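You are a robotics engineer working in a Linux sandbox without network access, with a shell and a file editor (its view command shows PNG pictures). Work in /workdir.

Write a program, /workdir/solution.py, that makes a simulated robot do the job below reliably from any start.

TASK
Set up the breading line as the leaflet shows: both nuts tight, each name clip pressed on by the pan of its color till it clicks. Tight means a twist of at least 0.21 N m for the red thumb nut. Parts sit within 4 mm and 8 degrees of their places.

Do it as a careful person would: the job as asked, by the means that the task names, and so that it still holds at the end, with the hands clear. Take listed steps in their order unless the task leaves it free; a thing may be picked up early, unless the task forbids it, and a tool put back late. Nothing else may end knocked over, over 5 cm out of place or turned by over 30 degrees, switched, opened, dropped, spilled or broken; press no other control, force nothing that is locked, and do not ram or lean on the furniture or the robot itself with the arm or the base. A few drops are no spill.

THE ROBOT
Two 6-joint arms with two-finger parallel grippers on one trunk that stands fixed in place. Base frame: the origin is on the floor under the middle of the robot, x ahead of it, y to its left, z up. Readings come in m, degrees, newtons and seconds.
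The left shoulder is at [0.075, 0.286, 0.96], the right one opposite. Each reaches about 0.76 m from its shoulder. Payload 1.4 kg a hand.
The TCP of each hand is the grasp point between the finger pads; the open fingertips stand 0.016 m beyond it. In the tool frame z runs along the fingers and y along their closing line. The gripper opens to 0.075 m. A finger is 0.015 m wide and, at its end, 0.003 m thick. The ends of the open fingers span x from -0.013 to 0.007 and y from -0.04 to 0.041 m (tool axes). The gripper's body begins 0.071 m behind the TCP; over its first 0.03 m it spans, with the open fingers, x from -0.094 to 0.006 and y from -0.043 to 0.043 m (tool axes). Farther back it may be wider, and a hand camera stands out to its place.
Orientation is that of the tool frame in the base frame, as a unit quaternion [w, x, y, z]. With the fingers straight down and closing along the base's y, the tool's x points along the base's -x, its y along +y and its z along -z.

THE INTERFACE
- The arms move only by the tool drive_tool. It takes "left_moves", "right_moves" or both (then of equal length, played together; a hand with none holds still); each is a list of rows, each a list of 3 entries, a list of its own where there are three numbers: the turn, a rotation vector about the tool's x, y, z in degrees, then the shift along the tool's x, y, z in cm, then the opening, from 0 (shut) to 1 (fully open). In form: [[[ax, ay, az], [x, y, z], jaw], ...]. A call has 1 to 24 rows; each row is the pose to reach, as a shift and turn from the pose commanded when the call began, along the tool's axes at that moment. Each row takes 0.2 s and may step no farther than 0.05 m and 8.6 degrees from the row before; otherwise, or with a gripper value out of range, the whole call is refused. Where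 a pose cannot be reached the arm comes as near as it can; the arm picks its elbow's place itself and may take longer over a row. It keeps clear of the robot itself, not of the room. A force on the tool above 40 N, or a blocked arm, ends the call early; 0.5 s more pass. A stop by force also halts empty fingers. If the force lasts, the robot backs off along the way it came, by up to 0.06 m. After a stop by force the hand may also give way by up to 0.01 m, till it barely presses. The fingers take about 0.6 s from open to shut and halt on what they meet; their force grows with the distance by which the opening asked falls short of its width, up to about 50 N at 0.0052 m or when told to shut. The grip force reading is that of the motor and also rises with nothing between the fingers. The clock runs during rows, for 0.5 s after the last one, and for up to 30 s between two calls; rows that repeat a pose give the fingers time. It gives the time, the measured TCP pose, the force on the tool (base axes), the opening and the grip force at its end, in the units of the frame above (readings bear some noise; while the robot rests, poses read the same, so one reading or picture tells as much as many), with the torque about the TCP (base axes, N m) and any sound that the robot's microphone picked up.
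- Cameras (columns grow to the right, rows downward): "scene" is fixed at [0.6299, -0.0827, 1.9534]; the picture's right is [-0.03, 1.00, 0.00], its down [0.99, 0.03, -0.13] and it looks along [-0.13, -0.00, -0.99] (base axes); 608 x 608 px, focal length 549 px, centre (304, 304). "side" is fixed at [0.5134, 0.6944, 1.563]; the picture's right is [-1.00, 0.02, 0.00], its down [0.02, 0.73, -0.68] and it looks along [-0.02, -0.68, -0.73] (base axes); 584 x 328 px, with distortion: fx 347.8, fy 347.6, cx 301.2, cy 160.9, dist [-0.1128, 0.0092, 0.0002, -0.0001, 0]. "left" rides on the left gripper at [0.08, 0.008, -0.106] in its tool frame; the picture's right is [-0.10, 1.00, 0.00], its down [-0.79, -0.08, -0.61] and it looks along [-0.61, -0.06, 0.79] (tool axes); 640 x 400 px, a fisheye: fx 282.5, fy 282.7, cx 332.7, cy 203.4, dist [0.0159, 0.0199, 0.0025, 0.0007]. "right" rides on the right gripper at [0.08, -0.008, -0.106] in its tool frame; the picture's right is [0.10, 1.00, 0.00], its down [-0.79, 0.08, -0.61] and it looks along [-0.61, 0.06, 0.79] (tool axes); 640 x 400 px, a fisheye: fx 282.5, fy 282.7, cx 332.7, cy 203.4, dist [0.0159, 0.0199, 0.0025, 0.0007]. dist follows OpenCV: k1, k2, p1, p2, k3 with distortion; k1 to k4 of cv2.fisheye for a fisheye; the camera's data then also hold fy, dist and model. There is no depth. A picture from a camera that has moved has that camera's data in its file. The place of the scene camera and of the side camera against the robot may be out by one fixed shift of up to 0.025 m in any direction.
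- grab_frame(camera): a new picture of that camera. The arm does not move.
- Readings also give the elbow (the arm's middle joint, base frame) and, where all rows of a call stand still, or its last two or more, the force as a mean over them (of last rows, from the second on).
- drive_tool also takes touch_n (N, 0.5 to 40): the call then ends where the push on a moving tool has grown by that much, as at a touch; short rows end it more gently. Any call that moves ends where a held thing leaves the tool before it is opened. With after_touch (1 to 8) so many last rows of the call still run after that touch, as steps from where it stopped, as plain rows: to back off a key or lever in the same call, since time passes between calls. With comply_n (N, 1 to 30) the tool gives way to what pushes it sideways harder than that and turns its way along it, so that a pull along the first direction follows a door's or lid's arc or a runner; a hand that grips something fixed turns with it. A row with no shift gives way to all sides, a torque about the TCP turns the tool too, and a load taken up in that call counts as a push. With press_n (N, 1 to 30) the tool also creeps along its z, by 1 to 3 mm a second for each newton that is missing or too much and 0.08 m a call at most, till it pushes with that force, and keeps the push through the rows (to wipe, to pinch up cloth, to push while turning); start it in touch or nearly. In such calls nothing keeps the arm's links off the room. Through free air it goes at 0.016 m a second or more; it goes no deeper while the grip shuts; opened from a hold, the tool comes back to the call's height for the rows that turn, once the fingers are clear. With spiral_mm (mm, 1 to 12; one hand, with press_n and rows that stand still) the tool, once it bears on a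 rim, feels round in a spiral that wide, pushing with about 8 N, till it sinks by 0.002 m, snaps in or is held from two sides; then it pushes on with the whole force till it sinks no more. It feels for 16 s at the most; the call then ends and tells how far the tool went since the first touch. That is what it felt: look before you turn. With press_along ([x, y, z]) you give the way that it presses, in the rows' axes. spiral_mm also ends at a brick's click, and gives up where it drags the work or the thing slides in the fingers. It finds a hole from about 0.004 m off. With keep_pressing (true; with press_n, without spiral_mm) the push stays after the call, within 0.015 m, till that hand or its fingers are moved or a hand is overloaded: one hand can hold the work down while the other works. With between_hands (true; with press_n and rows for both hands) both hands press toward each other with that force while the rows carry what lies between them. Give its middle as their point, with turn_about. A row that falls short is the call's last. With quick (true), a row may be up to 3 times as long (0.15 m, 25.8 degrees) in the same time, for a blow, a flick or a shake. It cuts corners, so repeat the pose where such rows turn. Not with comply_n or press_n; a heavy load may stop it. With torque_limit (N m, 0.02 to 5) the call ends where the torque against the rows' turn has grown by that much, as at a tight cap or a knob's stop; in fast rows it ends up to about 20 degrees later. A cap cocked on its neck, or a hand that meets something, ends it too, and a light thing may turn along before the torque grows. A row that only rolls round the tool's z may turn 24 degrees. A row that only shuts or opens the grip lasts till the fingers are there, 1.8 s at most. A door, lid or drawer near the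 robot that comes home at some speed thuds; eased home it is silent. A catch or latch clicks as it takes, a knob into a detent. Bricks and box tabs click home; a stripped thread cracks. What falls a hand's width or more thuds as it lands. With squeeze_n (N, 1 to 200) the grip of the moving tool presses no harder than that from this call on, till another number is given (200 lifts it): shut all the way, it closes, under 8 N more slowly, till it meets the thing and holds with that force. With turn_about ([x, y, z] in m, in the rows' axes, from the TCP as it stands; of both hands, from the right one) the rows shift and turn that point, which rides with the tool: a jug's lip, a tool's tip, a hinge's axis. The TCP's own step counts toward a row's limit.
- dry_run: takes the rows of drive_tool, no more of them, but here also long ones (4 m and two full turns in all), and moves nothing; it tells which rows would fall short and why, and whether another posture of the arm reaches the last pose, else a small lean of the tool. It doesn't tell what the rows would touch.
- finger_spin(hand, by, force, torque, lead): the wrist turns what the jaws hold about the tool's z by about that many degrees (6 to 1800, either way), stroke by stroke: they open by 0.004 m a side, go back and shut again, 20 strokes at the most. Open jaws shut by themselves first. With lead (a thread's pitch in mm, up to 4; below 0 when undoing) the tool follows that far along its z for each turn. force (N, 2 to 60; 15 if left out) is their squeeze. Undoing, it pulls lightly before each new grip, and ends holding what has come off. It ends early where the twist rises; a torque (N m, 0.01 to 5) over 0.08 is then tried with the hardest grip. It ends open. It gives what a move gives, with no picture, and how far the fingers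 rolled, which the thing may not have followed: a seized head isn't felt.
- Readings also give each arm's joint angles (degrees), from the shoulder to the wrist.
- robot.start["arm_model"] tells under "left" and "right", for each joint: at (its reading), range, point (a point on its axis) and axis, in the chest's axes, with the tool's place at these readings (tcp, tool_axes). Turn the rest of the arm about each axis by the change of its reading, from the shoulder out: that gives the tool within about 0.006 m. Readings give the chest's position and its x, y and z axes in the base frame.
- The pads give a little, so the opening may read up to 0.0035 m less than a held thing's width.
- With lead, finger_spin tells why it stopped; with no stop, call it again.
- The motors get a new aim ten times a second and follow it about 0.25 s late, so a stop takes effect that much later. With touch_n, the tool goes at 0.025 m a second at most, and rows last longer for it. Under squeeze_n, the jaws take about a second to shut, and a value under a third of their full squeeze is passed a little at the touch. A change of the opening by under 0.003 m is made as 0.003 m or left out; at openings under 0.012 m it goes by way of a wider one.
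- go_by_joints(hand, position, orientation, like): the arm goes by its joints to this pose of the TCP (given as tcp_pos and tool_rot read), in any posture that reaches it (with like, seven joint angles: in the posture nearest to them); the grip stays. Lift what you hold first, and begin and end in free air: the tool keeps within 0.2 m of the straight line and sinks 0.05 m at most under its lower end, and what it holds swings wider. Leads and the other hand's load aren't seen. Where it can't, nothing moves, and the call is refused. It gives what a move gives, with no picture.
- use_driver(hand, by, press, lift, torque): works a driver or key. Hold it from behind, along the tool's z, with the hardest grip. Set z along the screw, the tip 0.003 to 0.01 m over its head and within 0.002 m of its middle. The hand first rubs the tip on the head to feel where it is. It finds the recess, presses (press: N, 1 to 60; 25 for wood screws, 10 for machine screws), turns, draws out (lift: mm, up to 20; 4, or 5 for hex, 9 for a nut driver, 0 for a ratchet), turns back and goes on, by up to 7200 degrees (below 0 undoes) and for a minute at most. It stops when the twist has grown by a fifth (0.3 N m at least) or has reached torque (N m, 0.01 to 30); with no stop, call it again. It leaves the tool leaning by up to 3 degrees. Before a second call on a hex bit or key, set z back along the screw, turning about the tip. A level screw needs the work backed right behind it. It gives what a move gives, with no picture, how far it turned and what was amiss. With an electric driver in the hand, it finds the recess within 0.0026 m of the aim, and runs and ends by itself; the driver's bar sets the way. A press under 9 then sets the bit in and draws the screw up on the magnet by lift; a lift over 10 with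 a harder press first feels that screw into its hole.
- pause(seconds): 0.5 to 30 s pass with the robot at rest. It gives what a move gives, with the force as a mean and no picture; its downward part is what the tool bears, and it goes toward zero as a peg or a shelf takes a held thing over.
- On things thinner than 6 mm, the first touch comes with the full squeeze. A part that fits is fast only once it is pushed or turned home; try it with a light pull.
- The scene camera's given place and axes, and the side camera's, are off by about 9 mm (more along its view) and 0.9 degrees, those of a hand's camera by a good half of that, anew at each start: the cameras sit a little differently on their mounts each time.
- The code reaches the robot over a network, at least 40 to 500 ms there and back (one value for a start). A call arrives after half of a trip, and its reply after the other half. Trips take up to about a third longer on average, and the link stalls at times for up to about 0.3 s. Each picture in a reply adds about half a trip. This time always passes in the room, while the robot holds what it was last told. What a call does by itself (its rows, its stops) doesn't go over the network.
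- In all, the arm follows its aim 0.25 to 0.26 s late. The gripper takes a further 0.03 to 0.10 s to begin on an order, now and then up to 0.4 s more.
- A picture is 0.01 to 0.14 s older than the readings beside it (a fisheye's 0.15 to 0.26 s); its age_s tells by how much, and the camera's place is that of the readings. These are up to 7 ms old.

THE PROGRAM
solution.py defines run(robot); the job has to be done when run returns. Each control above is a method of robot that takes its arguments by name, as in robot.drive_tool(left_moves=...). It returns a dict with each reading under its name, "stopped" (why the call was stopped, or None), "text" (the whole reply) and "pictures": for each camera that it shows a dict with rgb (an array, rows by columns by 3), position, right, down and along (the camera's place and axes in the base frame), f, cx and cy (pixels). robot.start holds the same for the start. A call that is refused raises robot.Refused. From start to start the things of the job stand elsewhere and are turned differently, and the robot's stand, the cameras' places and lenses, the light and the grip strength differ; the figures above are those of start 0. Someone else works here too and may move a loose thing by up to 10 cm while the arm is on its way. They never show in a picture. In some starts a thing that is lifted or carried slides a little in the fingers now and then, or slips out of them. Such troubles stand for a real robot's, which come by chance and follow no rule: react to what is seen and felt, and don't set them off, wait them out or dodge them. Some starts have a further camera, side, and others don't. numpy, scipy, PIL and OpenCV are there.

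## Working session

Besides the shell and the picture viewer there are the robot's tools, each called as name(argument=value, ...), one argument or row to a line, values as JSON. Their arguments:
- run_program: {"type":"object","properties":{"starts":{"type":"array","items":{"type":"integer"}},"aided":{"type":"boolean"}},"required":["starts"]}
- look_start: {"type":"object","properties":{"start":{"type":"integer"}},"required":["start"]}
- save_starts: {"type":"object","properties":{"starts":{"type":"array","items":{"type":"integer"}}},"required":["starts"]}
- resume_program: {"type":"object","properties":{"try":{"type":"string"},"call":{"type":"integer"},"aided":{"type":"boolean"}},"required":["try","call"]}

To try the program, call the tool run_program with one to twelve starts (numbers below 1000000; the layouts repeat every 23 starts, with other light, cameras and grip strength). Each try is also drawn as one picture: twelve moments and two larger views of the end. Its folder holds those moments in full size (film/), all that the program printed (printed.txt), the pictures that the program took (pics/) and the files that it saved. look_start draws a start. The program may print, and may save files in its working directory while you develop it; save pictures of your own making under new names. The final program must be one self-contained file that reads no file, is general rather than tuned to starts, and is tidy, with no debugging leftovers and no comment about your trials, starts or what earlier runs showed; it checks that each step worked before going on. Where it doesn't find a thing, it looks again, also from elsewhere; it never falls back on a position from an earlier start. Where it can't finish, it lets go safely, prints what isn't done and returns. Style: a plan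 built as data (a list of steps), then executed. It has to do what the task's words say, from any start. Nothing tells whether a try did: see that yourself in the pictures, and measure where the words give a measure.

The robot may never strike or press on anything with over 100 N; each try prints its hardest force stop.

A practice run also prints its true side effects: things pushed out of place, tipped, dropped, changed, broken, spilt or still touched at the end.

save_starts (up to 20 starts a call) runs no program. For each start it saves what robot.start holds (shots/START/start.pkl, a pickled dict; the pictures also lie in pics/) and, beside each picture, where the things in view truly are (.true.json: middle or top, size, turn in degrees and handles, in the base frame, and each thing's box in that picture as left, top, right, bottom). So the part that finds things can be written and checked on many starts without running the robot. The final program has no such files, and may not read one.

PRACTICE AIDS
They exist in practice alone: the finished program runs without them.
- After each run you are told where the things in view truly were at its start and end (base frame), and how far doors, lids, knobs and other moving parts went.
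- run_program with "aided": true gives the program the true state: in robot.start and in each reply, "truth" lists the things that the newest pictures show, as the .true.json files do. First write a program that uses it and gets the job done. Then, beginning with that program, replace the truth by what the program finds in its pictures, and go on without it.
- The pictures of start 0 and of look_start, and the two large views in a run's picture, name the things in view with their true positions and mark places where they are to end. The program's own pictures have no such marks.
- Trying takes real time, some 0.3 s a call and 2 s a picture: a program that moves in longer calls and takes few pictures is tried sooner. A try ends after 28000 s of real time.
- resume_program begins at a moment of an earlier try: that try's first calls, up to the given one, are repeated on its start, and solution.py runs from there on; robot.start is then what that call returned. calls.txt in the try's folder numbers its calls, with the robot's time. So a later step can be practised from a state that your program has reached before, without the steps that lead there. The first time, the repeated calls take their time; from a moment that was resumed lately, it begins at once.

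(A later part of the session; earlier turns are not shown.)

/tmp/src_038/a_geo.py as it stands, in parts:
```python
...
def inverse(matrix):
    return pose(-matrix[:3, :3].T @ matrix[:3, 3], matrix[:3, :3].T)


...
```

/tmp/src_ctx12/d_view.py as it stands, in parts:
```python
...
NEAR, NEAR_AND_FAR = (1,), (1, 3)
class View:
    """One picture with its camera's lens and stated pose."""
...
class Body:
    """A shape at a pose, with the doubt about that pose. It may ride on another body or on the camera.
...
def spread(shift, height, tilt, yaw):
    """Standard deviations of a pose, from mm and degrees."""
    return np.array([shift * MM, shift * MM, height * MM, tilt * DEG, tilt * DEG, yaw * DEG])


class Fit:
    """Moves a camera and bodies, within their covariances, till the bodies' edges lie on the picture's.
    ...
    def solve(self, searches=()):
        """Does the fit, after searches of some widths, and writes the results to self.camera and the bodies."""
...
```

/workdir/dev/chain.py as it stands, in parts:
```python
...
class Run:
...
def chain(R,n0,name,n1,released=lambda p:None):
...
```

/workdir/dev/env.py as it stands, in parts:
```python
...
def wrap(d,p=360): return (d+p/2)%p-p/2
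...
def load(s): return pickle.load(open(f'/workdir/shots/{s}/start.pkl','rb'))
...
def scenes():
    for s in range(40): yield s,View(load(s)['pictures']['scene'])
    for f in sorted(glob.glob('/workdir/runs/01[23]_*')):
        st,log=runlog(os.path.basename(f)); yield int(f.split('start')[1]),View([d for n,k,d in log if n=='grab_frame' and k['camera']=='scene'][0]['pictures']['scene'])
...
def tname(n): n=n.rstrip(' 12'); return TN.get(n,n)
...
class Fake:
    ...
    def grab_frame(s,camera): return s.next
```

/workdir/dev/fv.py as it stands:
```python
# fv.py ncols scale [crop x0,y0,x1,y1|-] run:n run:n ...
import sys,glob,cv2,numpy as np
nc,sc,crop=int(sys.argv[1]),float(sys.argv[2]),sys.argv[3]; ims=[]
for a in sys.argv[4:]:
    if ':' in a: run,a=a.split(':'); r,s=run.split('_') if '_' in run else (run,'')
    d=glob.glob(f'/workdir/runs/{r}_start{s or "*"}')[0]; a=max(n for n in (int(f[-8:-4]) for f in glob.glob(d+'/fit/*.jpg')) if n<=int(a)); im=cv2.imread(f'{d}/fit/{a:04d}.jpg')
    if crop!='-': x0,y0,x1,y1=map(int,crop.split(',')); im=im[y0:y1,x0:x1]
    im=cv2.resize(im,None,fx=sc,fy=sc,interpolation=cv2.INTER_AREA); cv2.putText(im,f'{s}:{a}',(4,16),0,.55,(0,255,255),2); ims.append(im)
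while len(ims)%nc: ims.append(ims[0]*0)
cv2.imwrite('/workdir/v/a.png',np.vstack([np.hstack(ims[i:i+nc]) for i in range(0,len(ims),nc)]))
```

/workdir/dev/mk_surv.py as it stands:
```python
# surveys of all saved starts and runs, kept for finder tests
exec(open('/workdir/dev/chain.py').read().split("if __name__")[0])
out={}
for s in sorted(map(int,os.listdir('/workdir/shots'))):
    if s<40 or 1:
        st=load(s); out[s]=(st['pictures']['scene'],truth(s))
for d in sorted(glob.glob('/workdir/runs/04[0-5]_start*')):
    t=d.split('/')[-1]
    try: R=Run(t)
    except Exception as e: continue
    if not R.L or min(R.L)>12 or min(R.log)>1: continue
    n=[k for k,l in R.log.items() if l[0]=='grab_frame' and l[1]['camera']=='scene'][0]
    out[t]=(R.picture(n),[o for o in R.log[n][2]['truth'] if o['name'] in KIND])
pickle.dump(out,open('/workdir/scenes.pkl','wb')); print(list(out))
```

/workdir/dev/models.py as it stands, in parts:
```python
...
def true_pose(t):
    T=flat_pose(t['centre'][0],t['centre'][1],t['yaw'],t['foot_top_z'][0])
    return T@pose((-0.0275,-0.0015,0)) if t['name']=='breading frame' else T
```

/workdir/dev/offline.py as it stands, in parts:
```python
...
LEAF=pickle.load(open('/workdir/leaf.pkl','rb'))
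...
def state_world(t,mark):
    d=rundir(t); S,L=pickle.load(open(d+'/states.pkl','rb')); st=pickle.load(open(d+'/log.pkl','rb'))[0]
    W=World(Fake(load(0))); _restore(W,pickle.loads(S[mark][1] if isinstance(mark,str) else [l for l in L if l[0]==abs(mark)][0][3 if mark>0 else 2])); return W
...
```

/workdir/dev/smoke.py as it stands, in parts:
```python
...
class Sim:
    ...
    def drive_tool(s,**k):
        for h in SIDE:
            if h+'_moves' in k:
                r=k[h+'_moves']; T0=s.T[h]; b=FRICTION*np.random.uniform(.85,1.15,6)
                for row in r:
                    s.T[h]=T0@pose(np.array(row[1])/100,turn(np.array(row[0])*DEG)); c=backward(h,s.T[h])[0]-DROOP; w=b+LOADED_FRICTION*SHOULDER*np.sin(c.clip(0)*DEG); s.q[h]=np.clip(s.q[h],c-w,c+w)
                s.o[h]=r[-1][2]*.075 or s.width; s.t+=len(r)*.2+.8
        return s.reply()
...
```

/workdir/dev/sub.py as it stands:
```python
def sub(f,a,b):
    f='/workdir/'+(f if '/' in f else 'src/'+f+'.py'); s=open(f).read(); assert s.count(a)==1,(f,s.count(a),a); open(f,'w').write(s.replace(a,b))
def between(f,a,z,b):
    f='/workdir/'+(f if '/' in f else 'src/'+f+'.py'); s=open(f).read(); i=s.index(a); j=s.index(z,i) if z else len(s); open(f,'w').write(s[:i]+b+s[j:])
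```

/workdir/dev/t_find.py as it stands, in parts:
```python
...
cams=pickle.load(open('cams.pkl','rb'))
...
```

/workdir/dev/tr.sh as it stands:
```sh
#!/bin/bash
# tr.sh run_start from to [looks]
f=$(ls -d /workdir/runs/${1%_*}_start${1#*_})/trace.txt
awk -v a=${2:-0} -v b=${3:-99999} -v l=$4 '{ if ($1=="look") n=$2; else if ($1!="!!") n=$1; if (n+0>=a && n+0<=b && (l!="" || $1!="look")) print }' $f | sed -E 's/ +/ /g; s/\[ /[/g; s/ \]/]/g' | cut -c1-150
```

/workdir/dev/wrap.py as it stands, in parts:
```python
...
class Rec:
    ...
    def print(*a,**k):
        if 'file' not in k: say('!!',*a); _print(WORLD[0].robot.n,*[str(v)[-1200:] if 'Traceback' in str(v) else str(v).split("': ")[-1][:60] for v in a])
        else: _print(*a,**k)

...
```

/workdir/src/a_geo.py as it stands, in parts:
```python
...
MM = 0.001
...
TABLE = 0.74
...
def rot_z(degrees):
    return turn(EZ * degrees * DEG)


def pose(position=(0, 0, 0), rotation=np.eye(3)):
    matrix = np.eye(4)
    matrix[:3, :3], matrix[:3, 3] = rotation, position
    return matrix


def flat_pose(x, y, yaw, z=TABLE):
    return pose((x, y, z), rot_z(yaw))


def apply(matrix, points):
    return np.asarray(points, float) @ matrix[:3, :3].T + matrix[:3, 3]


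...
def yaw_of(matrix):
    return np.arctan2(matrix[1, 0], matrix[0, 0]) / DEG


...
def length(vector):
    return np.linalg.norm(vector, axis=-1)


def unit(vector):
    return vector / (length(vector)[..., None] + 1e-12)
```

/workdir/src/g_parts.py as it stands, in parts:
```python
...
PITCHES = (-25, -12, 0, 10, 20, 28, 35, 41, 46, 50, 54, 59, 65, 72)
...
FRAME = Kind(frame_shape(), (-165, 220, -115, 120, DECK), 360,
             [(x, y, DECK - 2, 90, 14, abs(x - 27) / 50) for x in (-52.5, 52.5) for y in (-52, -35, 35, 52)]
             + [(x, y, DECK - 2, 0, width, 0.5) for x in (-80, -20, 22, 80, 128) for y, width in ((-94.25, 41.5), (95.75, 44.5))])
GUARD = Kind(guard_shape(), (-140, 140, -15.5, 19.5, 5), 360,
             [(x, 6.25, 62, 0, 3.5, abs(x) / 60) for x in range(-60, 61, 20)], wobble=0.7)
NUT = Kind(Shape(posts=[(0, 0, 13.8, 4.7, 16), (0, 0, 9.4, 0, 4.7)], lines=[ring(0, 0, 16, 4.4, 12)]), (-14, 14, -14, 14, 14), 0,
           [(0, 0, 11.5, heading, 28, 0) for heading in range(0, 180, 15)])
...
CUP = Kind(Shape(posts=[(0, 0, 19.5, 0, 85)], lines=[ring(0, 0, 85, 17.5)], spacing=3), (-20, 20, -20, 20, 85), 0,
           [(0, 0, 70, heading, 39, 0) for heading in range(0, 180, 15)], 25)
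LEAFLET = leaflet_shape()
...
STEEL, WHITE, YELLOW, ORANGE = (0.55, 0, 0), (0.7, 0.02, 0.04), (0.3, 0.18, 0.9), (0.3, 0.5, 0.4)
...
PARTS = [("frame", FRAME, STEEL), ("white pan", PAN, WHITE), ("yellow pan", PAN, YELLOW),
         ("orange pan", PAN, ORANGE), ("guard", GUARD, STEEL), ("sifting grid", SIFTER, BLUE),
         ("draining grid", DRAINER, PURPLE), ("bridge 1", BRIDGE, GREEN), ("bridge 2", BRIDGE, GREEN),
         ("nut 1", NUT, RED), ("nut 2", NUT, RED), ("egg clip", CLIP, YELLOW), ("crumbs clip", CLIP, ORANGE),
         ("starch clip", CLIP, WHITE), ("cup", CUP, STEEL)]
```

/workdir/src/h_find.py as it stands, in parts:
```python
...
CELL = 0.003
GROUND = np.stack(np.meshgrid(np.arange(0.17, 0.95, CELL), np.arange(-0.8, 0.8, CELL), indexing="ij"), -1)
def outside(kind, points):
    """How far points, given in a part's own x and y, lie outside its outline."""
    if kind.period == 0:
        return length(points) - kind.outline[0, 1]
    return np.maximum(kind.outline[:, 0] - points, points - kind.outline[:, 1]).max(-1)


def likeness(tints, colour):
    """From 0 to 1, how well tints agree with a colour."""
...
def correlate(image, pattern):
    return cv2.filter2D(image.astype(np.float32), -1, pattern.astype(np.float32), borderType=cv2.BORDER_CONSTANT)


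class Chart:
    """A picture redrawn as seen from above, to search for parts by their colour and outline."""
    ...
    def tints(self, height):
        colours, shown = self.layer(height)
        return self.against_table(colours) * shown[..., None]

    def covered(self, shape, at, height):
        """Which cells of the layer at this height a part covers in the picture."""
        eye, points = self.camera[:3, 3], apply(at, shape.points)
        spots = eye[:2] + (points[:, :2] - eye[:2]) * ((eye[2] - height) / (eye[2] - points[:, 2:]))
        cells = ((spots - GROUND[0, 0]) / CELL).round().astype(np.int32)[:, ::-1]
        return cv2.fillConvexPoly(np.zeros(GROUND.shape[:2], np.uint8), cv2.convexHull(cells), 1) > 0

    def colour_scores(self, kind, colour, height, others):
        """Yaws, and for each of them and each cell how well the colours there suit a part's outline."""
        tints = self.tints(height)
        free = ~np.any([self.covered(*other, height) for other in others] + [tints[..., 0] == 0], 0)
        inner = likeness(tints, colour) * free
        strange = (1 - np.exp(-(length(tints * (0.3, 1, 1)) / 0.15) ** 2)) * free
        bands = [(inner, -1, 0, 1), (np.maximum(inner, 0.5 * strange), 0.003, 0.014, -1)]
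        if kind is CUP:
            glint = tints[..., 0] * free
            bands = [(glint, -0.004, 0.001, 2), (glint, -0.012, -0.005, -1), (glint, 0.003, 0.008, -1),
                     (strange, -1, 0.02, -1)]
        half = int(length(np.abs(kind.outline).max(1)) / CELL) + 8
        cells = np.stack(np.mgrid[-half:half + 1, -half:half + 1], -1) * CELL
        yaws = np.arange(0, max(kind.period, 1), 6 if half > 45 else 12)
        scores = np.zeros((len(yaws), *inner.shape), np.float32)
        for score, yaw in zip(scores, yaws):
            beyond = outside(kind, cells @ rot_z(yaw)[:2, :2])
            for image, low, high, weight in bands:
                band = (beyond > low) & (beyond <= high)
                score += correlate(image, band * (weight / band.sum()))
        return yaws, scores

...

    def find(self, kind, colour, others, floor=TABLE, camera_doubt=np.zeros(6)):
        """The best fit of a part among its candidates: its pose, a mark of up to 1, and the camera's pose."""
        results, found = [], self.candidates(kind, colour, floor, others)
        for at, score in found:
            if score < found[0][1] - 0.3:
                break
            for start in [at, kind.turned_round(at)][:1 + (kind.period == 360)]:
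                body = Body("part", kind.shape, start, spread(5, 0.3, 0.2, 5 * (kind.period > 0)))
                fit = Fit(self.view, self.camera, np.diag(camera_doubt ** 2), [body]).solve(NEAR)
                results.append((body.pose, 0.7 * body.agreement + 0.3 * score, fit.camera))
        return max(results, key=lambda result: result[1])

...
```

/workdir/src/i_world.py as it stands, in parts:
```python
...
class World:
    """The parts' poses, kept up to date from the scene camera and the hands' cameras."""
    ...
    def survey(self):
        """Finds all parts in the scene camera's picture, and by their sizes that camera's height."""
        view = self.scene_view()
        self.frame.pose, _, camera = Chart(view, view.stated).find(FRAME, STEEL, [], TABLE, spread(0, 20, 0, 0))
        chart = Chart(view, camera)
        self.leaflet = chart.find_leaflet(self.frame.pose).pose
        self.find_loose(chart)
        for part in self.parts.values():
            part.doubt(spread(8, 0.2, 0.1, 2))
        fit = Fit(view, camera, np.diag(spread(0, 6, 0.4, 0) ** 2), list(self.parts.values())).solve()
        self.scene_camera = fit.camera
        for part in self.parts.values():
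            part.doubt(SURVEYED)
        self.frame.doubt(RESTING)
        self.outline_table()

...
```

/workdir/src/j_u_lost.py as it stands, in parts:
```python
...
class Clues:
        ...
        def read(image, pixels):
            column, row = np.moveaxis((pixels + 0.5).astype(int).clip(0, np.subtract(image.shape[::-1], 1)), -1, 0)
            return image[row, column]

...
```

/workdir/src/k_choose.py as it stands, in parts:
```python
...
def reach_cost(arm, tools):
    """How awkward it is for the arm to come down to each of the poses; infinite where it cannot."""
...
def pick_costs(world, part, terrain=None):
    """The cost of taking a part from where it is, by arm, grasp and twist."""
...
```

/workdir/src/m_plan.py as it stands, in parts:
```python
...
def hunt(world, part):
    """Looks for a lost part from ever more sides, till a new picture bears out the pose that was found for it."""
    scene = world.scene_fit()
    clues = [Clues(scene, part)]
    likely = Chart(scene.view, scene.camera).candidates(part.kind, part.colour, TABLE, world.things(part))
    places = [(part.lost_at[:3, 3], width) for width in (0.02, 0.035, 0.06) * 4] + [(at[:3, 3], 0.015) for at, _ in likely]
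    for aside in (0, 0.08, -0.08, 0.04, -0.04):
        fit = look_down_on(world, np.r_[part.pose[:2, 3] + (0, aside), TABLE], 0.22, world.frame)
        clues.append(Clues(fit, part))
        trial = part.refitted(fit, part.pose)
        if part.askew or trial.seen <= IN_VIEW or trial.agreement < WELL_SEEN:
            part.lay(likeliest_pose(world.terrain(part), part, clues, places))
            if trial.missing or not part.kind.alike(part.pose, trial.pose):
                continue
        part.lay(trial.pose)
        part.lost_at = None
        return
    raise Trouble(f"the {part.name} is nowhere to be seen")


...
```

save_starts(
  starts=[220,221,222,223,224,225,226,227,228,229,230,231,232,233,234,235,236,237,238,239],
)

```text
shots/220: start.pkl, pics/000_scene.true.json, pics/000_right.true.json, pics/000_left.true.json, pics/000_side.true.json
shots/221: start.pkl, pics/000_scene.true.json, pics/000_right.true.json, pics/000_left.true.json, pics/000_side.true.json
shots/222: start.pkl, pics/000_scene.true.json, pics/000_right.true.json, pics/000_left.true.json, pics/000_side.true.json
shots/223: start.pkl, pics/000_scene.true.json, pics/000_right.true.json, pics/000_left.true.json, pics/000_side.true.json
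shots/224: start.pkl, pics/000_scene.true.json, pics/000_right.true.json, pics/000_left.true.json, pics/000_side.true.json
shots/225: start.pkl, pics/000_scene.true.json, pics/000_right.true.json, pics/000_left.true.json, pics/000_side.true.json
shots/226: start.pkl, pics/000_scene.true.json, pics/000_right.true.json, pics/000_left.true.json, pics/000_side.true.json
shots/227: start.pkl, pics/000_scene.true.json, pics/000_right.true.json, pics/000_left.true.json, pics/000_side.true.json
shots/228: start.pkl, pics/000_scene.true.json, pics/000_right.true.json, pics/000_left.true.json, pics/000_side.true.json
shots/229: start.pkl, pics/000_scene.true.json, pics/000_right.true.json, pics/000_left.true.json, pics/000_side.true.json
shots/230: start.pkl, pics/000_scene.true.json, pics/000_right.true.json, pics/000_left.true.json, pics/000_side.true.json
shots/231: start.pkl, pics/000_scene.true.json, pics/000_right.true.json, pics/000_left.true.json, pics/000_side.true.json
shots/232: start.pkl, pics/000_scene.true.json, pics/000_right.true.json, pics/000_left.true.json, pics/000_side.true.json
shots/233: start.pkl, pics/000_scene.true.json, pics/000_right.true.json, pics/000_left.true.json, pics/000_side.true.json
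shots/234: start.pkl, pics/000_scene.true.json, pics/000_right.true.json, pics/000_left.true.json, pics/000_side.true.json
shots/235: start.pkl, pics/000_scene.true.json, pics/000_right.true.json, pics/000_left.true.json, pics/000_side.true.json
shots/236: start.pkl, pics/000_scene.true.json, pics/000_right.true.json, pics/000_left.true.json, pics/000_side.true.json
shots/237: start.pkl, pics/000_scene.true.json, pics/000_right.true.json, pics/000_left.true.json, pics/000_side.true.json
shots/238: start.pkl, pics/000_scene.true.json, pics/000_right.true.json, pics/000_left.true.json, pics/000_side.true.json
shots/239: start.pkl, pics/000_scene.true.json, pics/000_right.true.json, pics/000_left.true.json, pics/000_side.true.json
```

```bash
cd /workdir; export OMP_NUM_THREADS=1 OPENBLAS_NUM_THREADS=1; python dev/mk_surv.py >/dev/null; cat > dev/t_cup4.py <<'E'
exec(open('/workdir/dev/offline.py').read())
SC=pickle.load(open('/workdir/scenes.pkl','rb'))
try: CAM=pickle.load(open('/workdir/cams.pkl','rb'))
except FileNotFoundError: CAM={}
def ring_scores(ch,others):
    h=TABLE+CUP.face_height; t=ch.tints(h)
    free=~np.any([ch.covered(*o,h) for o in others]+[t[...,0]==0],0)
    slope=np.dstack(np.gradient(t[...,0]))@(1,1j)
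    edges=slope**2/(np.abs(slope)**2+.03**2)*free
    half=12; cells=np.stack(np.mgrid[-half:half+1,-half:half+1],-1)*CELL; z=cells@(1,1j)
    band=np.abs(np.abs(z)-.0185)<.0045; pat=(z/(np.abs(z)+1e-9))**2*band/band.sum()
    return correlate(edges.real,pat.real)+correlate(edges.imag,pat.imag)
rows=[]
for k,(pic,T) in SC.items():
    v=View(pic); lay=(k if isinstance(k,int) else int(k.split('start')[1]))%23
    kinds={tname(n):kd for n,kd,c in PARTS}
    things=[(kinds[o['name']].shape,true_pose(o),o['name']) for o in T]
    if k not in CAM:
        CAM[k]=Fit(v,v.stated,np.diag(spread(14,16,.6,.6)**2),[Body(n,s,a,spread(.5,.2,.1,.3)) for s,a,n in things]).solve(NEAR).camera
    cup=[a for s,a,n in things if n=='fork cup']
    if not cup: print(k,'no cup'); continue
    cup=cup[0]; others=[(s,a) for s,a,n in things if n!='fork cup']+[(LEAFLET,LEAF[lay])]
    ch=Chart(v,CAM[k]); near=length(GROUND-cup[:2,3])<.009; far=length(GROUND-cup[:2,3])>.03
    a=ch.colour_scores(CUP,STEEL,TABLE+CUP.face_height,others)[1][0]; b=ring_scores(ch,others)
    r=[(x[near].max(),x[far].max()) for x in(a,b,b+.5*a,b+a)]; rows.append(r)
    if min(p-q for p,q in r)<.08: print(k,np.array(r).ravel(),GROUND[np.unravel_index(np.where(far,b,-9).argmax(),b.shape)])
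pickle.dump(CAM,open('/workdir/cams.pkl','wb'))
R=np.array(rows); print(len(R),'true',np.percentile(R[...,0],[0,5,50],axis=0).T,'false',np.percentile(R[...,1],[50,95,100],axis=0).T)
E
time python dev/t_cup4.py
```

```text
5 [0.09 0.12 0.67 0.45 0.66 0.26 0.66 0.23] [0.85 0.7 ]
12 [0.67 0.1  0.47 0.42 0.81 0.29 1.14 0.3 ] [ 0.38 -0.01]
14 [0.22 0.18 0.62 0.5  0.71 0.4  0.8  0.34] [ 0.51 -0.35]
16 [0.21 0.07 0.57 0.55 0.67 0.49 0.77 0.43] [ 0.55 -0.24]
18 [0.29 0.1  0.59 0.52 0.68 0.39 0.82 0.28] [ 0.39 -0.3 ]
21 [0.18 0.12 0.47 0.47 0.5  0.38 0.6  0.33] [ 0.43 -0.21]
22 [0.28 0.18 0.48 0.46 0.59 0.34 0.73 0.33] [ 0.52 -0.43]
30 [-0.3   0.14  0.12  0.46 -0.16  0.28 -0.31  0.31] [ 0.22 -0.34]
131 [0.2  0.14 0.55 0.46 0.61 0.33 0.67 0.38] [ 0.79 -0.66]
132 [0.33 0.27 0.55 0.38 0.72 0.26 0.88 0.32] [0.28 0.42]
133 [0.12 0.17 0.5  0.54 0.52 0.39 0.57 0.38] [0.25 0.33]
134 [0.22 0.23 0.56 0.4  0.67 0.25 0.78 0.31] [ 0.61 -0.14]
136 [0.28 0.13 0.52 0.47 0.62 0.38 0.76 0.35] [ 0.72 -0.53]
200 [0.19 0.21 0.58 0.51 0.66 0.34 0.73 0.45] [0.22 0.26]
201 [0.26 0.15 0.5  0.45 0.58 0.41 0.71 0.38] [ 0.4  -0.26]
203 [-0.02  0.13  0.59  0.46  0.56  0.28  0.54  0.35] [ 0.73 -0.54]
205 [0.24 0.08 0.53 0.47 0.59 0.37 0.71 0.33] [ 0.67 -0.48]
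212 [0.05 0.08 0.35 0.39 0.37 0.3  0.4  0.25] [ 0.38 -0.13]
223 [0.34 0.3  0.67 0.45 0.84 0.36 1.01 0.51] [0.28 0.57]
226 [0.03 0.25 0.54 0.37 0.56 0.48 0.57 0.6 ] [ 0.71 -0.56]
228 [0.22 0.12 0.51 0.61 0.6  0.38 0.71 0.37] [0.28 0.38]
232 [0.24 0.22 0.54 0.4  0.64 0.28 0.76 0.25] [ 0.73 -0.38]
238 [0.15 0.13 0.69 0.42 0.76 0.23 0.84 0.22] [0.34 0.48]
042_start131 [0.16 0.09 0.52 0.44 0.57 0.31 0.61 0.24] [ 0.79 -0.66]
042_start134 [0.16 0.06 0.53 0.48 0.61 0.3  0.69 0.27] [ 0.61 -0.14]
044_start141 [0.3  0.05 0.54 0.52 0.64 0.48 0.79 0.44] [ 0.46 -0.58]
044_start143 [-0.01  0.13  0.38  0.36  0.37  0.26  0.37  0.28] [ 0.64 -0.33]
045_start141 [0.31 0.05 0.54 0.52 0.64 0.48 0.8  0.44] [ 0.46 -0.58]
045_start143 [-0.02  0.13  0.38  0.36  0.37  0.26  0.37  0.28] [ 0.64 -0.33]
124 true [[-0.3   0.1   0.48]
 [ 0.12  0.49  0.65]
 [-0.16  0.56  0.87]
 [-0.31  0.57  1.13]] false [[0.13 0.25 0.53]
 [0.45 0.53 0.65]
 [0.34 0.48 0.53]
 [0.32 0.46 0.61]]
real	3m36.046s
user	4m0.772s
sys	0m6.292s
```

```bash
cd /workdir; export OMP_NUM_THREADS=1 OPENBLAS_NUM_THREADS=1; rm -rf /tmp/src_ctx13; cp -r src /tmp/src_ctx13; cat > /tmp/e1.py <<'E'
exec(open('/workdir/dev/sub.py').read())
between('h_find','    def colour_scores','    def find(self','''    def colour_scores(self, kind, colour, tints, free, yaws):
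        """For each yaw and each cell, how well the colours there suit a part's outline."""
        inner = likeness(tints, colour) * free
        strange = (1 - np.exp(-(length(tints * (0.3, 1, 1)) / 0.15) ** 2)) * free
        bands = [(inner, -1, 0, 1), (np.maximum(inner, 0.5 * strange), 0.003, 0.014, -1)]
        if kind is CUP:
            glint = tints[..., 0] * free
            bands = [(glint, -0.004, 0.001, 1), (glint, -0.012, -0.005, -0.5), (glint, 0.003, 0.008, -0.5),
                     (strange, -1, 0.02, -0.5)]
        half = int(length(np.abs(kind.outline).max(1)) / CELL) + 8
        cells = np.stack(np.mgrid[-half:half + 1, -half:half + 1], -1) * CELL
        scores = np.zeros((len(yaws), *inner.shape), np.float32)
        for score, yaw in zip(scores, yaws):
            beyond = outside(kind, cells @ rot_z(yaw)[:2, :2])
            for image, low, high, weight in bands:
                band = (beyond > low) & (beyond <= high)
                score += correlate(image, band * (weight / band.sum()))
        return scores

    def edge_scores(self, kind, tints, free, yaws):
        """For each yaw and each cell, how well the edges there suit those of a part's top.
        Directions are squared as complex numbers, so that an edge counts whichever side of it is brighter."""
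        shape, slope = kind.shape, np.dstack(np.gradient(tints[..., 0])) @ (1, 1j)
        edges = gaussian_filter(slope ** 2 / (np.abs(slope) ** 2 + 0.03 ** 2) * free, 1)
        top, half = np.abs(shape.points[:, 2] - kind.face_height) < 1e-4, int(length(shape.points).max() / CELL) + 1
        scores = np.zeros((len(yaws), *edges.shape), np.float32)
        for score, yaw in zip(scores, yaws):
            points, steps = (values[top] @ rot_z(yaw)[:2].T for values in (shape.points, shape.steps))
            pattern = np.zeros((2 * half + 1,) * 2, complex)
            np.add.at(pattern, tuple((points / CELL + half).round().astype(int).T), -(unit(steps) @ (1, 1j)) ** 2)
            score += (correlate(edges.real, pattern.real) + correlate(edges.imag, pattern.imag)) / top.sum()
        return scores

    def candidates(self, kind, colour, others, count=4):
        """Likely poses of a part that stands on the table among others, the best first, each with its score."""
        height = TABLE + kind.face_height
        tints, yaws = self.tints(height), np.arange(0, max(kind.period, 1), {FRAME: 2, GUARD: 6}.get(kind, 12))
        free = ~np.any([self.covered(*other, height) for other in others] + [tints[..., 0] == 0], 0)
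        scores = 0 if kind is FRAME else self.colour_scores(kind, colour, tints, free, yaws)
        scores += self.edge_scores(kind, tints, free, yaws) if kind in (FRAME, CUP) else 0
        best, found = scores.max(0), []
        for _ in range(count):
            cell = np.unravel_index(best.argmax(), best.shape)
            found.append((flat_pose(*GROUND[cell], yaws[scores[:, cell[0], cell[1]].argmax()]), best[cell]))
            best[length(GROUND - GROUND[cell]) < 0.03] = -9
        return found

''')
sub('h_find','def find(self, kind, colour, others, floor=TABLE, camera_doubt','def find(self, kind, colour, others, camera_doubt')
sub('h_find','self.candidates(kind, colour, floor, others)','self.candidates(kind, colour, others)')
sub('i_world','find(FRAME, STEEL, [], TABLE, spread','find(FRAME, STEEL, [], spread')
sub('m_plan','candidates(part.kind, part.colour, TABLE, world','candidates(part.kind, part.colour, world')
E
python /tmp/e1.py; grep -n "def flat_pose" -A3 src/a_geo.py; cat > dev/t_surv2.py <<'E'
exec(open('/workdir/dev/offline.py').read())
SC=pickle.load(open('/workdir/scenes.pkl','rb')); CAM=pickle.load(open('/workdir/cams.pkl','rb'))
part=int(sys.argv[1]); marks=[]
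for k,(pic,T) in list(SC.items())[part::2]:
    v=View(pic); lay=(k if isinstance(k,int) else int(k.split('start')[1]))%23
    kinds={tname(n):kd for n,kd,c in PARTS}
    things=[(kinds[o['name']].shape,true_pose(o),o['name']) for o in T]
    cup=[a for s,a,n in things if n=='fork cup']
    if not cup: continue
    others=[(s,a) for s,a,n in things if n!='fork cup']+[(LEAFLET,LEAF[lay])]
    ch=Chart(v,CAM[k]); at,m,_=ch.find(CUP,STEEL,others); e=length(at[:2,3]-cup[0][:2,3])
    at2,m2,_=ch.find(CUP,STEEL,others+[(CUP.shape,cup[0]@pose((x,y,0))) for x in(-.02,.02) for y in(-.02,.02)])
    marks.append((m,m2))
    if e>.008 or m-m2<.15: print(k,round(e,3),round(m,2),round(m2,2),at2[:2,3],flush=True)
print(np.percentile(marks,[0,5,50,95,100],axis=0).T)
E
(python dev/t_surv2.py 0 & python dev/t_surv2.py 1; wait)
```

```text
49:def flat_pose(x, y, yaw, z=TABLE):
50-    return pose((x, y, z), rot_z(yaw))
51-
52-
30 0.253 0.36 0.36 [ 0.22 -0.34]
133 0.0 0.58 0.47 [0.24 0.32]
226 0.0 0.6 0.45 [ 0.47 -0.67]
[[0.55 0.62 0.73 0.88 0.9 ]
 [0.22 0.27 0.35 0.44 0.46]]
[[0.36 0.6  0.76 0.9  0.96]
 [0.27 0.29 0.33 0.47 0.47]]
```

```bash
cd /workdir; export OMP_NUM_THREADS=1 OPENBLAS_NUM_THREADS=1; cat > dev/t_surv3.py <<'E'
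exec(open('/workdir/dev/offline.py').read())
SC=pickle.load(open('/workdir/scenes.pkl','rb')); CAM=pickle.load(open('/workdir/cams.pkl','rb')); ST=load(0)
for k,(pic,T) in list(SC.items()):
    if isinstance(k,int) and k<200 or str(k).startswith('045_start14') and str(k)[-1] in '1356': continue
    R=Fake(ST); W=World(R); R.next={'pictures':{'scene':pic}}; W.survey(); to=CAM[k]@inverse(W.scene_camera); bad=[]
    for p in W.parts.values():
        c=[o for o in T if o['name']==tname(p.name)]
        if not c: bad.append((p.name,'hidden')); continue
        at=to@p.pose; o=min(c,key=lambda o:length(true_pose(o)[:2,3]-at[:2,3])); e=length(true_pose(o)[:2,3]-at[:2,3]); y=abs(wrap(yaw_of(at)-yaw_of(true_pose(o)),180 if p.kind is GUARD else p.kind.period or 1))
        if e>.02 or y>8 or getattr(p,'mark',1)<.5: bad.append((p.name,int(e/MM),int(y),round(float(getattr(p,'mark',0)),2)))
    print(k,bad,flush=True)
E
nohup python dev/t_surv3.py > /tmp/surv3.txt 2>&1 &
cat > dev/t_145.py <<'E'
exec(open('/workdir/dev/chain.py').read().split("if __name__")[0])
W=state_world('045_start145','m24')
for p in W.parts.values(): print(p.name,p.pose[:3,3].round(3),round(yaw_of(p.pose)))
W=state_world('045_start145','m284'); nut=W.parts['nut 2']; print(apply(inverse(W.frame.pose),nut.pose[:3,3])/MM, nut.pose[:3,3])
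c=pick_costs(W,nut)[:,:,0]
for a in (0,1):
  for g in np.argsort(c[a])[:8]: print(a,PITCHES[g%14],g//28*15+180*(g//14%2),round(c[a,g],1), round(float(reach_cost(W.arms[a],nut.pose@NUT.grasps[g])),1))
W=state_world('045_start145',298); nut=W.parts['nut 2']; print(apply(inverse(W.frame.pose),nut.pose[:3,3])/MM, nut.pose[:3,3],nut.askew, yaw_of(nut.pose))
c=pick_costs(W,nut)[:,:,0]
for a in (0,1):
  for g in np.argsort(c[a])[:8]: print(a,PITCHES[g%14],g//28*15+180*(g//14%2),round(c[a,g],1))
E
python dev/t_145.py; python dev/fv.py 2 0.5 - 045_145:289 045_145:298
```

```text
frame [0.6  0.03 0.74] -89
white pan [0.57 0.38 0.74] 26
yellow pan [0.78 0.29 0.74] 102
orange pan [0.41 0.3  0.74] 173
guard [0.44 0.01 0.74] -90
sifting grid [ 0.72 -0.32  0.74] 145
draining grid [ 0.59 -0.32  0.74] 4
bridge 1 [ 0.38 -0.32  0.74] 156
bridge 2 [ 0.55 -0.5   0.74] 171
nut 1 [0.38 0.15 0.74] 0
nut 2 [ 0.45 -0.23  0.74] 0
egg clip [0.37 0.06 0.74] 29
crumbs clip [ 0.38 -0.18  0.74] 65
starch clip [ 0.38 -0.01  0.74] 123
cup [ 0.47 -0.32  0.74] 0
[242.44  20.57   0.29] [ 0.45 -0.22  0.74]
0 -25 0 inf inf
0 -12 0 inf inf
0 0 0 inf inf
0 10 0 inf inf
0 20 0 inf inf
0 28 0 inf inf
0 35 0 inf inf
0 41 0 inf inf
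1 10 270 6.7 0.7
1 20 165 inf inf
1 28 165 inf inf
1 35 165 inf inf
1 41 165 inf inf
1 46 165 inf inf
1 50 165 inf inf
1 54 165 inf inf
[241.92  20.32   0.41] [ 0.45 -0.22  0.74] False -0.06067187777669596
0 -25 0 inf
0 -12 0 inf
0 0 0 inf
0 10 0 inf
0 20 0 inf
0 28 0 inf
0 35 0 inf
0 41 0 inf
1 -25 0 inf
1 -12 0 inf
1 0 0 inf
1 10 0 inf
1 20 0 inf
1 28 0 inf
1 35 0 inf
1 41 0 inf
```

View /workdir/v/a.png

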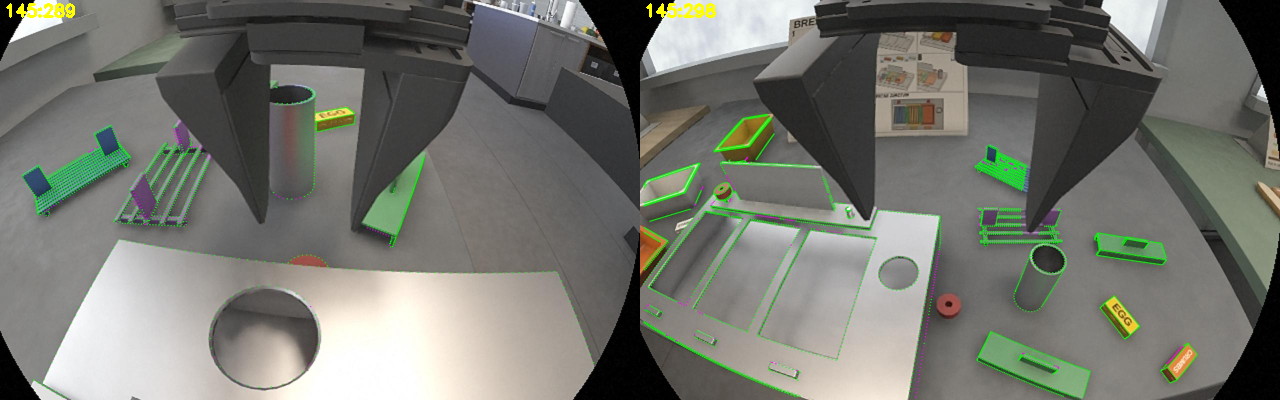

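```bash
cd /workdir; export OMP_NUM_THREADS=1 OPENBLAS_NUM_THREADS=1; dev/tr.sh 045_146 100 200 l | cut -c1-130 | tail -32; cat > dev/t_146.py <<'E'
exec(open('/workdir/dev/chain.py').read().split("if __name__")[0])
R=Run('045_start146')
for n in range(160,192):
    r=R.log[n][2]; T=r.get('truth') or []
    g=[o for o in T if o['name']=='splash guard']; f=[o for o in T if o['name']=='breading frame']
    print(n,R.log[n][0][:5],g and (g[0]['centre'],g[0]['yaw'],g[0]['tilt']),f and f[0]['centre'][:2],r.get('right_tcp_pos'),r.get('right_ft_force'),r.get('heard',''))
E
python dev/t_146.py
```

```text
 128 326s move crumbs clip right p0 h0 t0 cost 5.3 spot 0.37 -0.48 0.74
 look 130 [1.1 -1.7 -0.2 0.2 0. -0.1] frame 0.64/301 crumbs clip 0.85/68
 look 132 [0.6 -1.7 -0.1 0.2 -0. -0.2] frame 0.65/279 crumbs clip 0.85/74
 look 134 [-0.4 -1.2 -0. -0. -0. -0.4] frame 0.69/265 crumbs clip 0.81/85
 look 137 [-0.1 -1.1 0.1 0. -0. -0.2] frame 0.66/272 crumbs clip 0.85/44
 137 346s pick -> open 19.2 off [0.4 0. -0.5 -0.6 -0.3 -0.4] 0.85/44
 look 140 [2.8 2.6 0.8 0.6 -0.9 -0.1] frame 0.59/38 crumbs clip 0.78/44
 look 142 [2.4 2.3 0.6 0.7 -0.8 -0.] frame 0.72/27 crumbs clip 0.76/45
 142 358s close_in -> crumbs clip (410.7 -302.8 z11.7 yaw44.0 tilt0.4) 0.76/45 TRUE(407 -305 z10 yaw-137 tilt1)
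 143 361s let_go crumbs clip (410.7 -302.8 z11.7 yaw44.0 tilt0.4) 0.76/45 TRUE(403 -308 z0 yaw-137 tilt1)
 look 147 [1.6 1.3 0.6 0.7 -0.8 -0.1] frame 0.64/38 crumbs clip 0.84/77
 147 366s let_go -> crumbs clip (408.5 -305.3 z1.4 yaw44.0 tilt0.1) 0.84/77 TRUE(403 -308 z0 yaw-137 tilt0)
 147 366s move starch clip right p10 h0 t0 cost 6.2 spot 0.48 -0.39 0.74
 look 150 [-0.9 1.4 0.3 -0.5 -0.2 0.] frame 0.69/337 starch clip 0.92/71
 look 152 [-0.2 -0.3 0.2 -0.5 -0.2 -0.1] frame 0.69/310 starch clip 0.91/77
 look 154 [-0.3 -0.2 -0.2 -0.4 -0.3 -0.2] frame 0.67/296 starch clip 0.87/81
 look 157 [-0.3 -0.3 0.1 -0.3 -0.1 -0.1] frame 0.69/325 starch clip 0.91/47
 157 388s pick -> open 19.0 off [0.7 0.1 1.1 -0.6 -0.1 -0.4] 0.91/47
 look 160 [0.3 1.4 2.2 0.5 -0.6 0.1] frame 0.59/147 starch clip 0.84/46
 look 162 [0.5 0.9 2. 0.5 -0.6 -0.] frame 0.59/121 starch clip 0.87/46
 162 401s close_in -> starch clip (352.6 -177.7 z14.7 yaw43.6 tilt0.2) 0.87/46 TRUE(350 -178 z12 yaw43 tilt0)
 163 404s let_go starch clip (352.6 -177.7 z14.7 yaw43.6 tilt0.2) 0.87/46 TRUE(351 -180 z0 yaw43 tilt0)
 look 167 [0.6 1.1 1.5 0.4 -0.4 0.] frame 0.56/135 starch clip 0.79/75
 167 409s let_go -> starch clip (352.0 -180.3 z2.6 yaw43.5 tilt0.3) 0.79/75 TRUE(350 -180 z0 yaw43 tilt0)
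 167 409s tow_frame right p0 h16 from 0.551 0.002 -74 to 0.425 -0.050 -91
 look 169 [2. -1.3 1.9 0.1 -0.1 -0.1] frame 0.71/345 frame 0.71/345
 look 171 [0.7 -0.3 1.3 -0.1 -0.1 0.] frame 0.70/329 frame 0.70/329
 look 173 [0.5 0.4 1.1 -0.1 -0.1 0.1] frame 0.72/292 frame 0.72/292
!! SND 183 ['heard: thud, thud']
 look 199 [0.9 -1.1 -0.7 -0. 0.1 -0.3] frame 0.74/389 frame 0.74/389
 199 468s tow_frame -> 0.435 -0.054 -91.8 0.74 TRUE 0.454 -0.058 -91
 199 468s tow_frame left p10 h8 from 0.435 -0.054 -92 to 0.411 -0.037 -90
160 grab_ ([0.531, -0.069, 0.835], 18.0, 0) [0.578, -0.029] None None 
161 drive ([0.531, -0.069, 0.835], 18.0, 0) [0.578, -0.029] [0.5038, -0.393, 0.7725] [-1.7, 0.0, -1.1] 
162 grab_ ([0.531, -0.069, 0.835], 18.0, 0) [0.578, -0.029] None None 
163 drive ([0.531, -0.069, 0.835], 18.0, 0) [0.578, -0.029] [0.5007, -0.392, 0.7595] [0.0, -0.8, 2.3] 
164 drive ([0.531, -0.069, 0.835], 18.0, 0) [0.578, -0.029] [0.5011, -0.3926, 0.7604] [0.3, 0.3, -1.4] 
165 drive ([0.531, -0.069, 0.835], 18.0, 0) [0.578, -0.029] [0.5012, -0.3923, 0.7604] [0.8, 0.6, 0.2] 
166 drive ([0.531, -0.069, 0.835], 18.0, 0) [0.578, -0.029] [0.5003, -0.3929, 0.78] [1.6, -1.0, 0.1] 
167 grab_ ([0.531, -0.069, 0.835], 18.0, 0) [0.578, -0.029] None None 
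168 drive ([0.531, -0.069, 0.835], 18.0, 0) [0.578, -0.029] [0.5202, -0.155, 0.8366] [1.7, 0.3, -0.2] 
169 grab_ ([0.531, -0.069, 0.835], 18.0, 0) [0.578, -0.029] None None 
170 drive ([0.531, -0.069, 0.835], 18.0, 0) [0.578, -0.029] [0.519, -0.1534, 0.8222] [-0.7, 0.3, 0.2] 
171 grab_ ([0.531, -0.069, 0.835], 18.0, 0) [0.578, -0.029] None None 
172 drive ([0.531, -0.069, 0.835], 18.0, 0) [0.578, -0.029] [0.5184, -0.1533, 0.8054] [-1.3, 1.1, -0.2] 
173 grab_ ([0.531, -0.069, 0.835], 18.0, 0) [0.578, -0.029] None None 
174 drive ([0.531, -0.069, 0.835], 18.0, 0) [0.578, -0.029] [0.5196, -0.1534, 0.8055] [0.8, 0.3, -0.9] 
175 drive ([0.529, -0.069, 0.835], 17.0, 0) [0.577, -0.03] [0.5134, -0.1525, 0.8055] [15.7, 2.7, 0.6] 
176 drive ([0.528, -0.069, 0.835], 17.0, 0) [0.576, -0.031] [0.5116, -0.1529, 0.8054] [16.1, 2.6, -0.5] 
177 drive ([0.527, -0.069, 0.835], 17.0, 0) [0.575, -0.031] [0.5099, -0.1533, 0.8049] [13.1, 2.5, 0.3] 
178 drive ([0.527, -0.069, 0.835], 17.0, 0) [0.575, -0.031] [0.5094, -0.1535, 0.8048] [14.6, 3.1, -0.4] 
179 drive ([0.522, -0.07, 0.835], 16.0, 0) [0.571, -0.032] [0.5027, -0.155, 0.8047] [9.5, 2.0, 0.9] 
180 drive ([0.515, -0.071, 0.835], 14.0, 0) [0.565, -0.035] [0.4936, -0.1555, 0.8045] [16.0, 4.5, 0.1] 
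181 drive ([0.505, -0.073, 0.835], 13.0, 0) [0.557, -0.038] [0.4813, -0.1576, 0.8039] [16.3, 4.2, 0.7] 
182 drive ([0.132, 0.029, 0.334], -75.0, 73) [0.549, -0.043] [0.4694, -0.1596, 0.8038] [15.2, 4.9, -0.2] 
183 drive ([0.18, 0.062, 0.083], -47.0, 0) [0.54, -0.048] [0.4578, -0.1633, 0.8032] [16.0, 5.7, 0.3] thud, thud
184 drive ([0.18, 0.062, 0.083], -47.0, 0) [0.531, -0.052] [0.4464, -0.1654, 0.8034] [15.8, 5.1, -0.2] 
185 drive ([0.18, 0.062, 0.083], -47.0, 0) [0.524, -0.055] [0.4373, -0.1673, 0.8031] [16.9, 6.4, 0.1] 
186 drive ([0.18, 0.062, 0.083], -47.0, 0) [0.516, -0.059] [0.4287, -0.1694, 0.8035] [14.6, 6.2, 0.2] 
187 drive ([0.18, 0.062, 0.083], -47.0, 0) [0.51, -0.062] [0.4207, -0.1718, 0.803] [14.5, 6.2, -0.2] 
188 drive ([0.18, 0.062, 0.083], -47.0, 0) [0.503, -0.065] [0.4122, -0.175, 0.8026] [15.1, 6.7, -0.3] 
189 drive ([0.18, 0.062, 0.083], -47.0, 0) [0.495, -0.069] [0.403, -0.1764, 0.8026] [15.4, 5.5, -0.6] 
190 drive ([0.18, 0.062, 0.083], -47.0, 0) [0.486, -0.072] [0.3919, -0.1793, 0.8021] [15.8, 5.3, 0.1] 
191 drive ([0.18, 0.062, 0.083], -47.0, 0) [0.476, -0.077] [0.3813, -0.1817, 0.8028] [14.0, 4.2, 0.4] 
```

```bash
cd /workdir; export OMP_NUM_THREADS=1 OPENBLAS_NUM_THREADS=1; cat > dev/t_person.py <<'E'
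import pickle,glob,numpy as np,sys
for d in sorted(sum([glob.glob(f'/workdir/runs/{r}_start*') for r in sys.argv[1:]],[])):
    try: st,log=pickle.load(open(d+'/log.pkl','rb'))
    except Exception: continue
    log=[l for l in log if l[0]!='note']; last={}; tcp={}; n0=len(open(d+'/calls.txt').read().strip().split('\n'))-len(log)
    for k,(n,a,r) in enumerate(log):
        old=dict(tcp)
        for h in('left','right'):
            if h+'_tcp_pos' in r: tcp[h]=np.array(r[h+'_tcp_pos'])
        by={}
        for o in r.get('truth') or []: by.setdefault(o['name'],[]).append(o)
        for name,L in by.items():
            if name in last and len(last[name][1])>=len(L) and old:
                for o in L:
                    p=min(last[name][1],key=lambda p:np.linalg.norm(np.subtract(p['centre'],o['centre']))); m=np.subtract(o['centre'],p['centre'])
                    d0=min(np.linalg.norm(t-p['centre']) for t in old.values()); d1=min(np.linalg.norm(t-o['centre']) for t in tcp.values())
                    if np.linalg.norm(m)>.025 and min(d0,d1)>.09 and name!='breading frame' and k-last[name][0]<3:
                        print(d.split('/')[-1],n0+k+1,'%.0fs'%r.get('time_s',0),name,p['centre'],m.round(3),'yaw',p['yaw'],o['yaw'],'d %.2f %.2f'%(d0,d1))
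            if len(L)>=len(last.get(name,(0,[]))[1]) : last[name]=(k,L)
E
python dev/t_person.py 040 041 042 043 044 045 | cut -c1-150 | head -50; cat /tmp/surv3.txt | grep -v "\[\]" | cut -c1-200
```

```text
042_start120 137 369s orange breading pan [0.411, 0.368, 0.765] [-0.001  0.066  0.   ] yaw -6.0 -6.0 d 0.46 0.19
042_start126 1058 3027s yellow breading pan [0.73, 0.424, 0.772] [-0.169 -0.082  0.007] yaw -170.0 -180.0 d 0.09 0.09
042_start127 169 419s splash guard [0.58, -0.258, 0.835] [-0.107 -0.009  0.001] yaw -174.0 -176.0 d 0.19 0.16
042_start127 326 724s egg name clip [0.529, -0.402, 0.747] [ 0.04  -0.058  0.   ] yaw -121.0 -126.0 d 0.23 0.14
042_start128 46 164s drip bridge [0.529, -0.197, 0.755] [0.095 0.027 0.   ] yaw -94.0 -93.0 d 0.17 0.11
044_start143 236 622s fork cup [0.664, -0.354, 0.782] [0.029 0.011 0.   ] yaw 136.0 132.0 d 0.26 0.39
045_start141 505 1087s orange breading pan [0.406, 0.271, 0.772] [ 0.059 -0.396  0.134] yaw -1.0 -81.0 d 0.09 0.09
045_start141 932 2149s drip bridge [0.45, -0.145, 0.805] [ 0.019 -0.062 -0.026] yaw 90.0 76.0 d 0.13 0.15
045_start143 43 158s fork cup [0.664, -0.354, 0.782] [-0.003 -0.055 -0.022] yaw 136.0 177.0 d 0.40 0.24
045_start146 182 441s splash guard [0.505, -0.073, 0.835] [-0.373  0.102 -0.501] yaw 13.0 -75.0 d 0.09 0.61
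045_start146 182 441s egg name clip [0.37, 0.186, 0.747] [0.05  0.066 0.   ] yaw -120.0 -173.0 d 0.37 0.42
045_start146 183 443s splash guard [0.132, 0.029, 0.334] [ 0.048  0.033 -0.251] yaw -75.0 -47.0 d 0.61 0.80
045_start148 27 133s orange breading pan [0.411, 0.248, 0.765] [-0.021 -0.056  0.   ] yaw 6.0 6.0 d 0.52 0.09
200 [('orange pan', 347, 56, 0.16), ('guard', 176, 74, 0.32), ('nut 2', 19, 0, 0.19), ('crumbs clip', 428, 37, 0.47)]
201 [('orange pan', 39, 89, 0.26), ('guard', 183, 69, 0.36), ('nut 2', 739, 0, 0.0)]
203 [('guard', 1, 0, 0.48), ('starch clip', 137, 62, 0.53)]
```

```bash
cd /workdir; export OMP_NUM_THREADS=1 OPENBLAS_NUM_THREADS=1; cat > /tmp/m.py <<'E'
exec(open('/workdir/dev/chain.py').read().split("if __name__")[0])
R=Run('045_start146')
calls=[(R.log[n][1]) for n in (181,182,183)]
print([list(c) for c in calls],len(calls[1]['right_moves']))
open('/workdir/solution.py','w').write('''
import numpy as np
from scipy.spatial.transform import Rotation as Ro
CALLS=%r
def T(row):
    M=np.eye(4); M[:3,:3]=Ro.from_rotvec(row[0],degrees=True).as_matrix(); M[:3,3]=row[1]; return M
def run(robot):
    robot.grab_frame(camera='scene'); robot.grab_frame(camera='right')
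    for c in CALLS:
        prev=np.eye(4)
        for row in c['right_moves']:
            S=np.linalg.inv(prev)@T(row); prev=T(row)
            r=robot.drive_tool(right_moves=[[Ro.from_matrix(S[:3,:3]).as_rotvec(degrees=True).tolist(),S[:3,3].tolist(),row[2]]])
            print(r['time_s'],[(o['centre'],o['yaw'],o['tilt']) for o in r['truth'] if o['name'] in('splash guard','egg name clip')],r['right_ft_force'])
'''%calls)
E
python /tmp/m.py
```

```text
Traceback (most recent call last):
  File "/tmp/m.py", line 1, in <module>
    exec(open('/workdir/dev/chain.py').read().split("if __name__")[0])
    ~~~~^^^^^^^^^^^^^^^^^^^^^^^^^^^^^^^^^^^^^^^^^^^^^^^^^^^^^^^^^^^^^^
  File "<string>", line 2, in <module>
ModuleNotFoundError: No module named 'ev'
```

resume_program(
  try="045_start146",
  call=180,
  aided=true,
)

```text
start 146: the program crashed; ended at 438 s after 0 calls; force stops 0; side effects: bl frame is still touched; picture: runs/048_start146/film.png
truly, at the start (base frame, m): breading frame middle [0.657, -0.027, 0.778], turned -79.0 degrees; white breading pan middle [0.534, 0.299, 0.765], turned -2.0 degrees; yellow breading pan middle [0.698, 0.358, 0.765], turned 40.0 degrees; orange breading pan middle [0.401, 0.332, 0.765], turned -170.0 degrees; sifting grid middle [0.778, -0.411, 0.761], turned 77.0 degrees; draining grid middle [0.58, -0.356, 0.761], turned 11.0 degrees; drip bridge middle [0.424, -0.406, 0.755], turned 61.0 degrees; drip bridge middle [0.569, -0.488, 0.755], turned 88.0 degrees; fork cup middle [0.67, -0.302, 0.782], turned -174.0 degrees; splash guard middle [0.459, -0.028, 0.777], turned -93.0 degrees; starch name clip middle [0.383, -0.036, 0.747], turned 87.0 degrees; egg name clip middle [0.396, 0.045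, 0.747], turned -88.0 degrees; crumbs name clip middle [0.36, -0.161, 0.747], turned -82.0 degrees; red thumb nut middle [0.424, 0.174, 0.748], turned -88.0 degrees; red thumb nut middle [0.438, -0.262, 0.748], turned 103.0 degrees
truly, at the end (base frame, m): breading frame middle [0.565, -0.035, 0.778], turned -77.0 degrees; white breading pan middle [0.534, 0.299, 0.765], turned -2.0 degrees; yellow breading pan middle [0.698, 0.358, 0.765], turned 40.0 degrees; orange breading pan middle [0.401, 0.332, 0.765], turned -170.0 degrees; sifting grid middle [0.778, -0.411, 0.761], turned 77.0 degrees; draining grid middle [0.58, -0.356, 0.761], turned 11.0 degrees; drip bridge middle [0.424, -0.406, 0.755], turned 61.0 degrees; drip bridge middle [0.569, -0.488, 0.755], turned 88.0 degrees; fork cup middle [0.67, -0.302, 0.782], turned -174.0 degrees; splash guard middle [0.515, -0.071, 0.835], turned 14.0 degrees; starch name clip middle [0.499, -0.39, 0.747], turned -30.0 degrees; egg name clip middle [0.37, 0.186, 0.747], turned -120.0 degrees; crumbs name clip middle [0.392, -0.479, 0.747], turned 150.0 degrees; red thumb nut middle [0.424, 0.174, 0.748], turned -88.0 degrees; red thumb nut middle [0.462, -0.336, 0.748], turned 103.0 degrees
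Traceback (most recent call last):
  File "solution.py", line 2365, in run
    def run(robot): guarded(robot,body)
                    ~~~~~~~^^^^^^^^^^^^
  File "solution.py", line 2264, in guarded
    world=WORLD[0]=World(robot)
                   ~~~~~^^^^^^^
  File "solution.py", line 1094, in __init__
    self.arms = [Arm(robot, hand) for hand in SIDE]
                 ~~~^^^^^^^^^^^^^
  File "solution.py", line 556, in __init__
    self.stated_mount = inverse(forward(hand, self.joints)) @ View(robot.start["pictures"][hand]).stated
                                                                   ~~~~~~~~~~~~~~~~~~~~~~~^^^^^^
KeyError: 'left'
```

```bash
cd /workdir; export OMP_NUM_THREADS=1 OPENBLAS_NUM_THREADS=1; cp /tmp/m.py dev/_m.py; python dev/_m.py && wc -c solution.py
```

```text
[['right_moves'], ['right_moves'], ['right_moves']] 5
2800 solution.py
```

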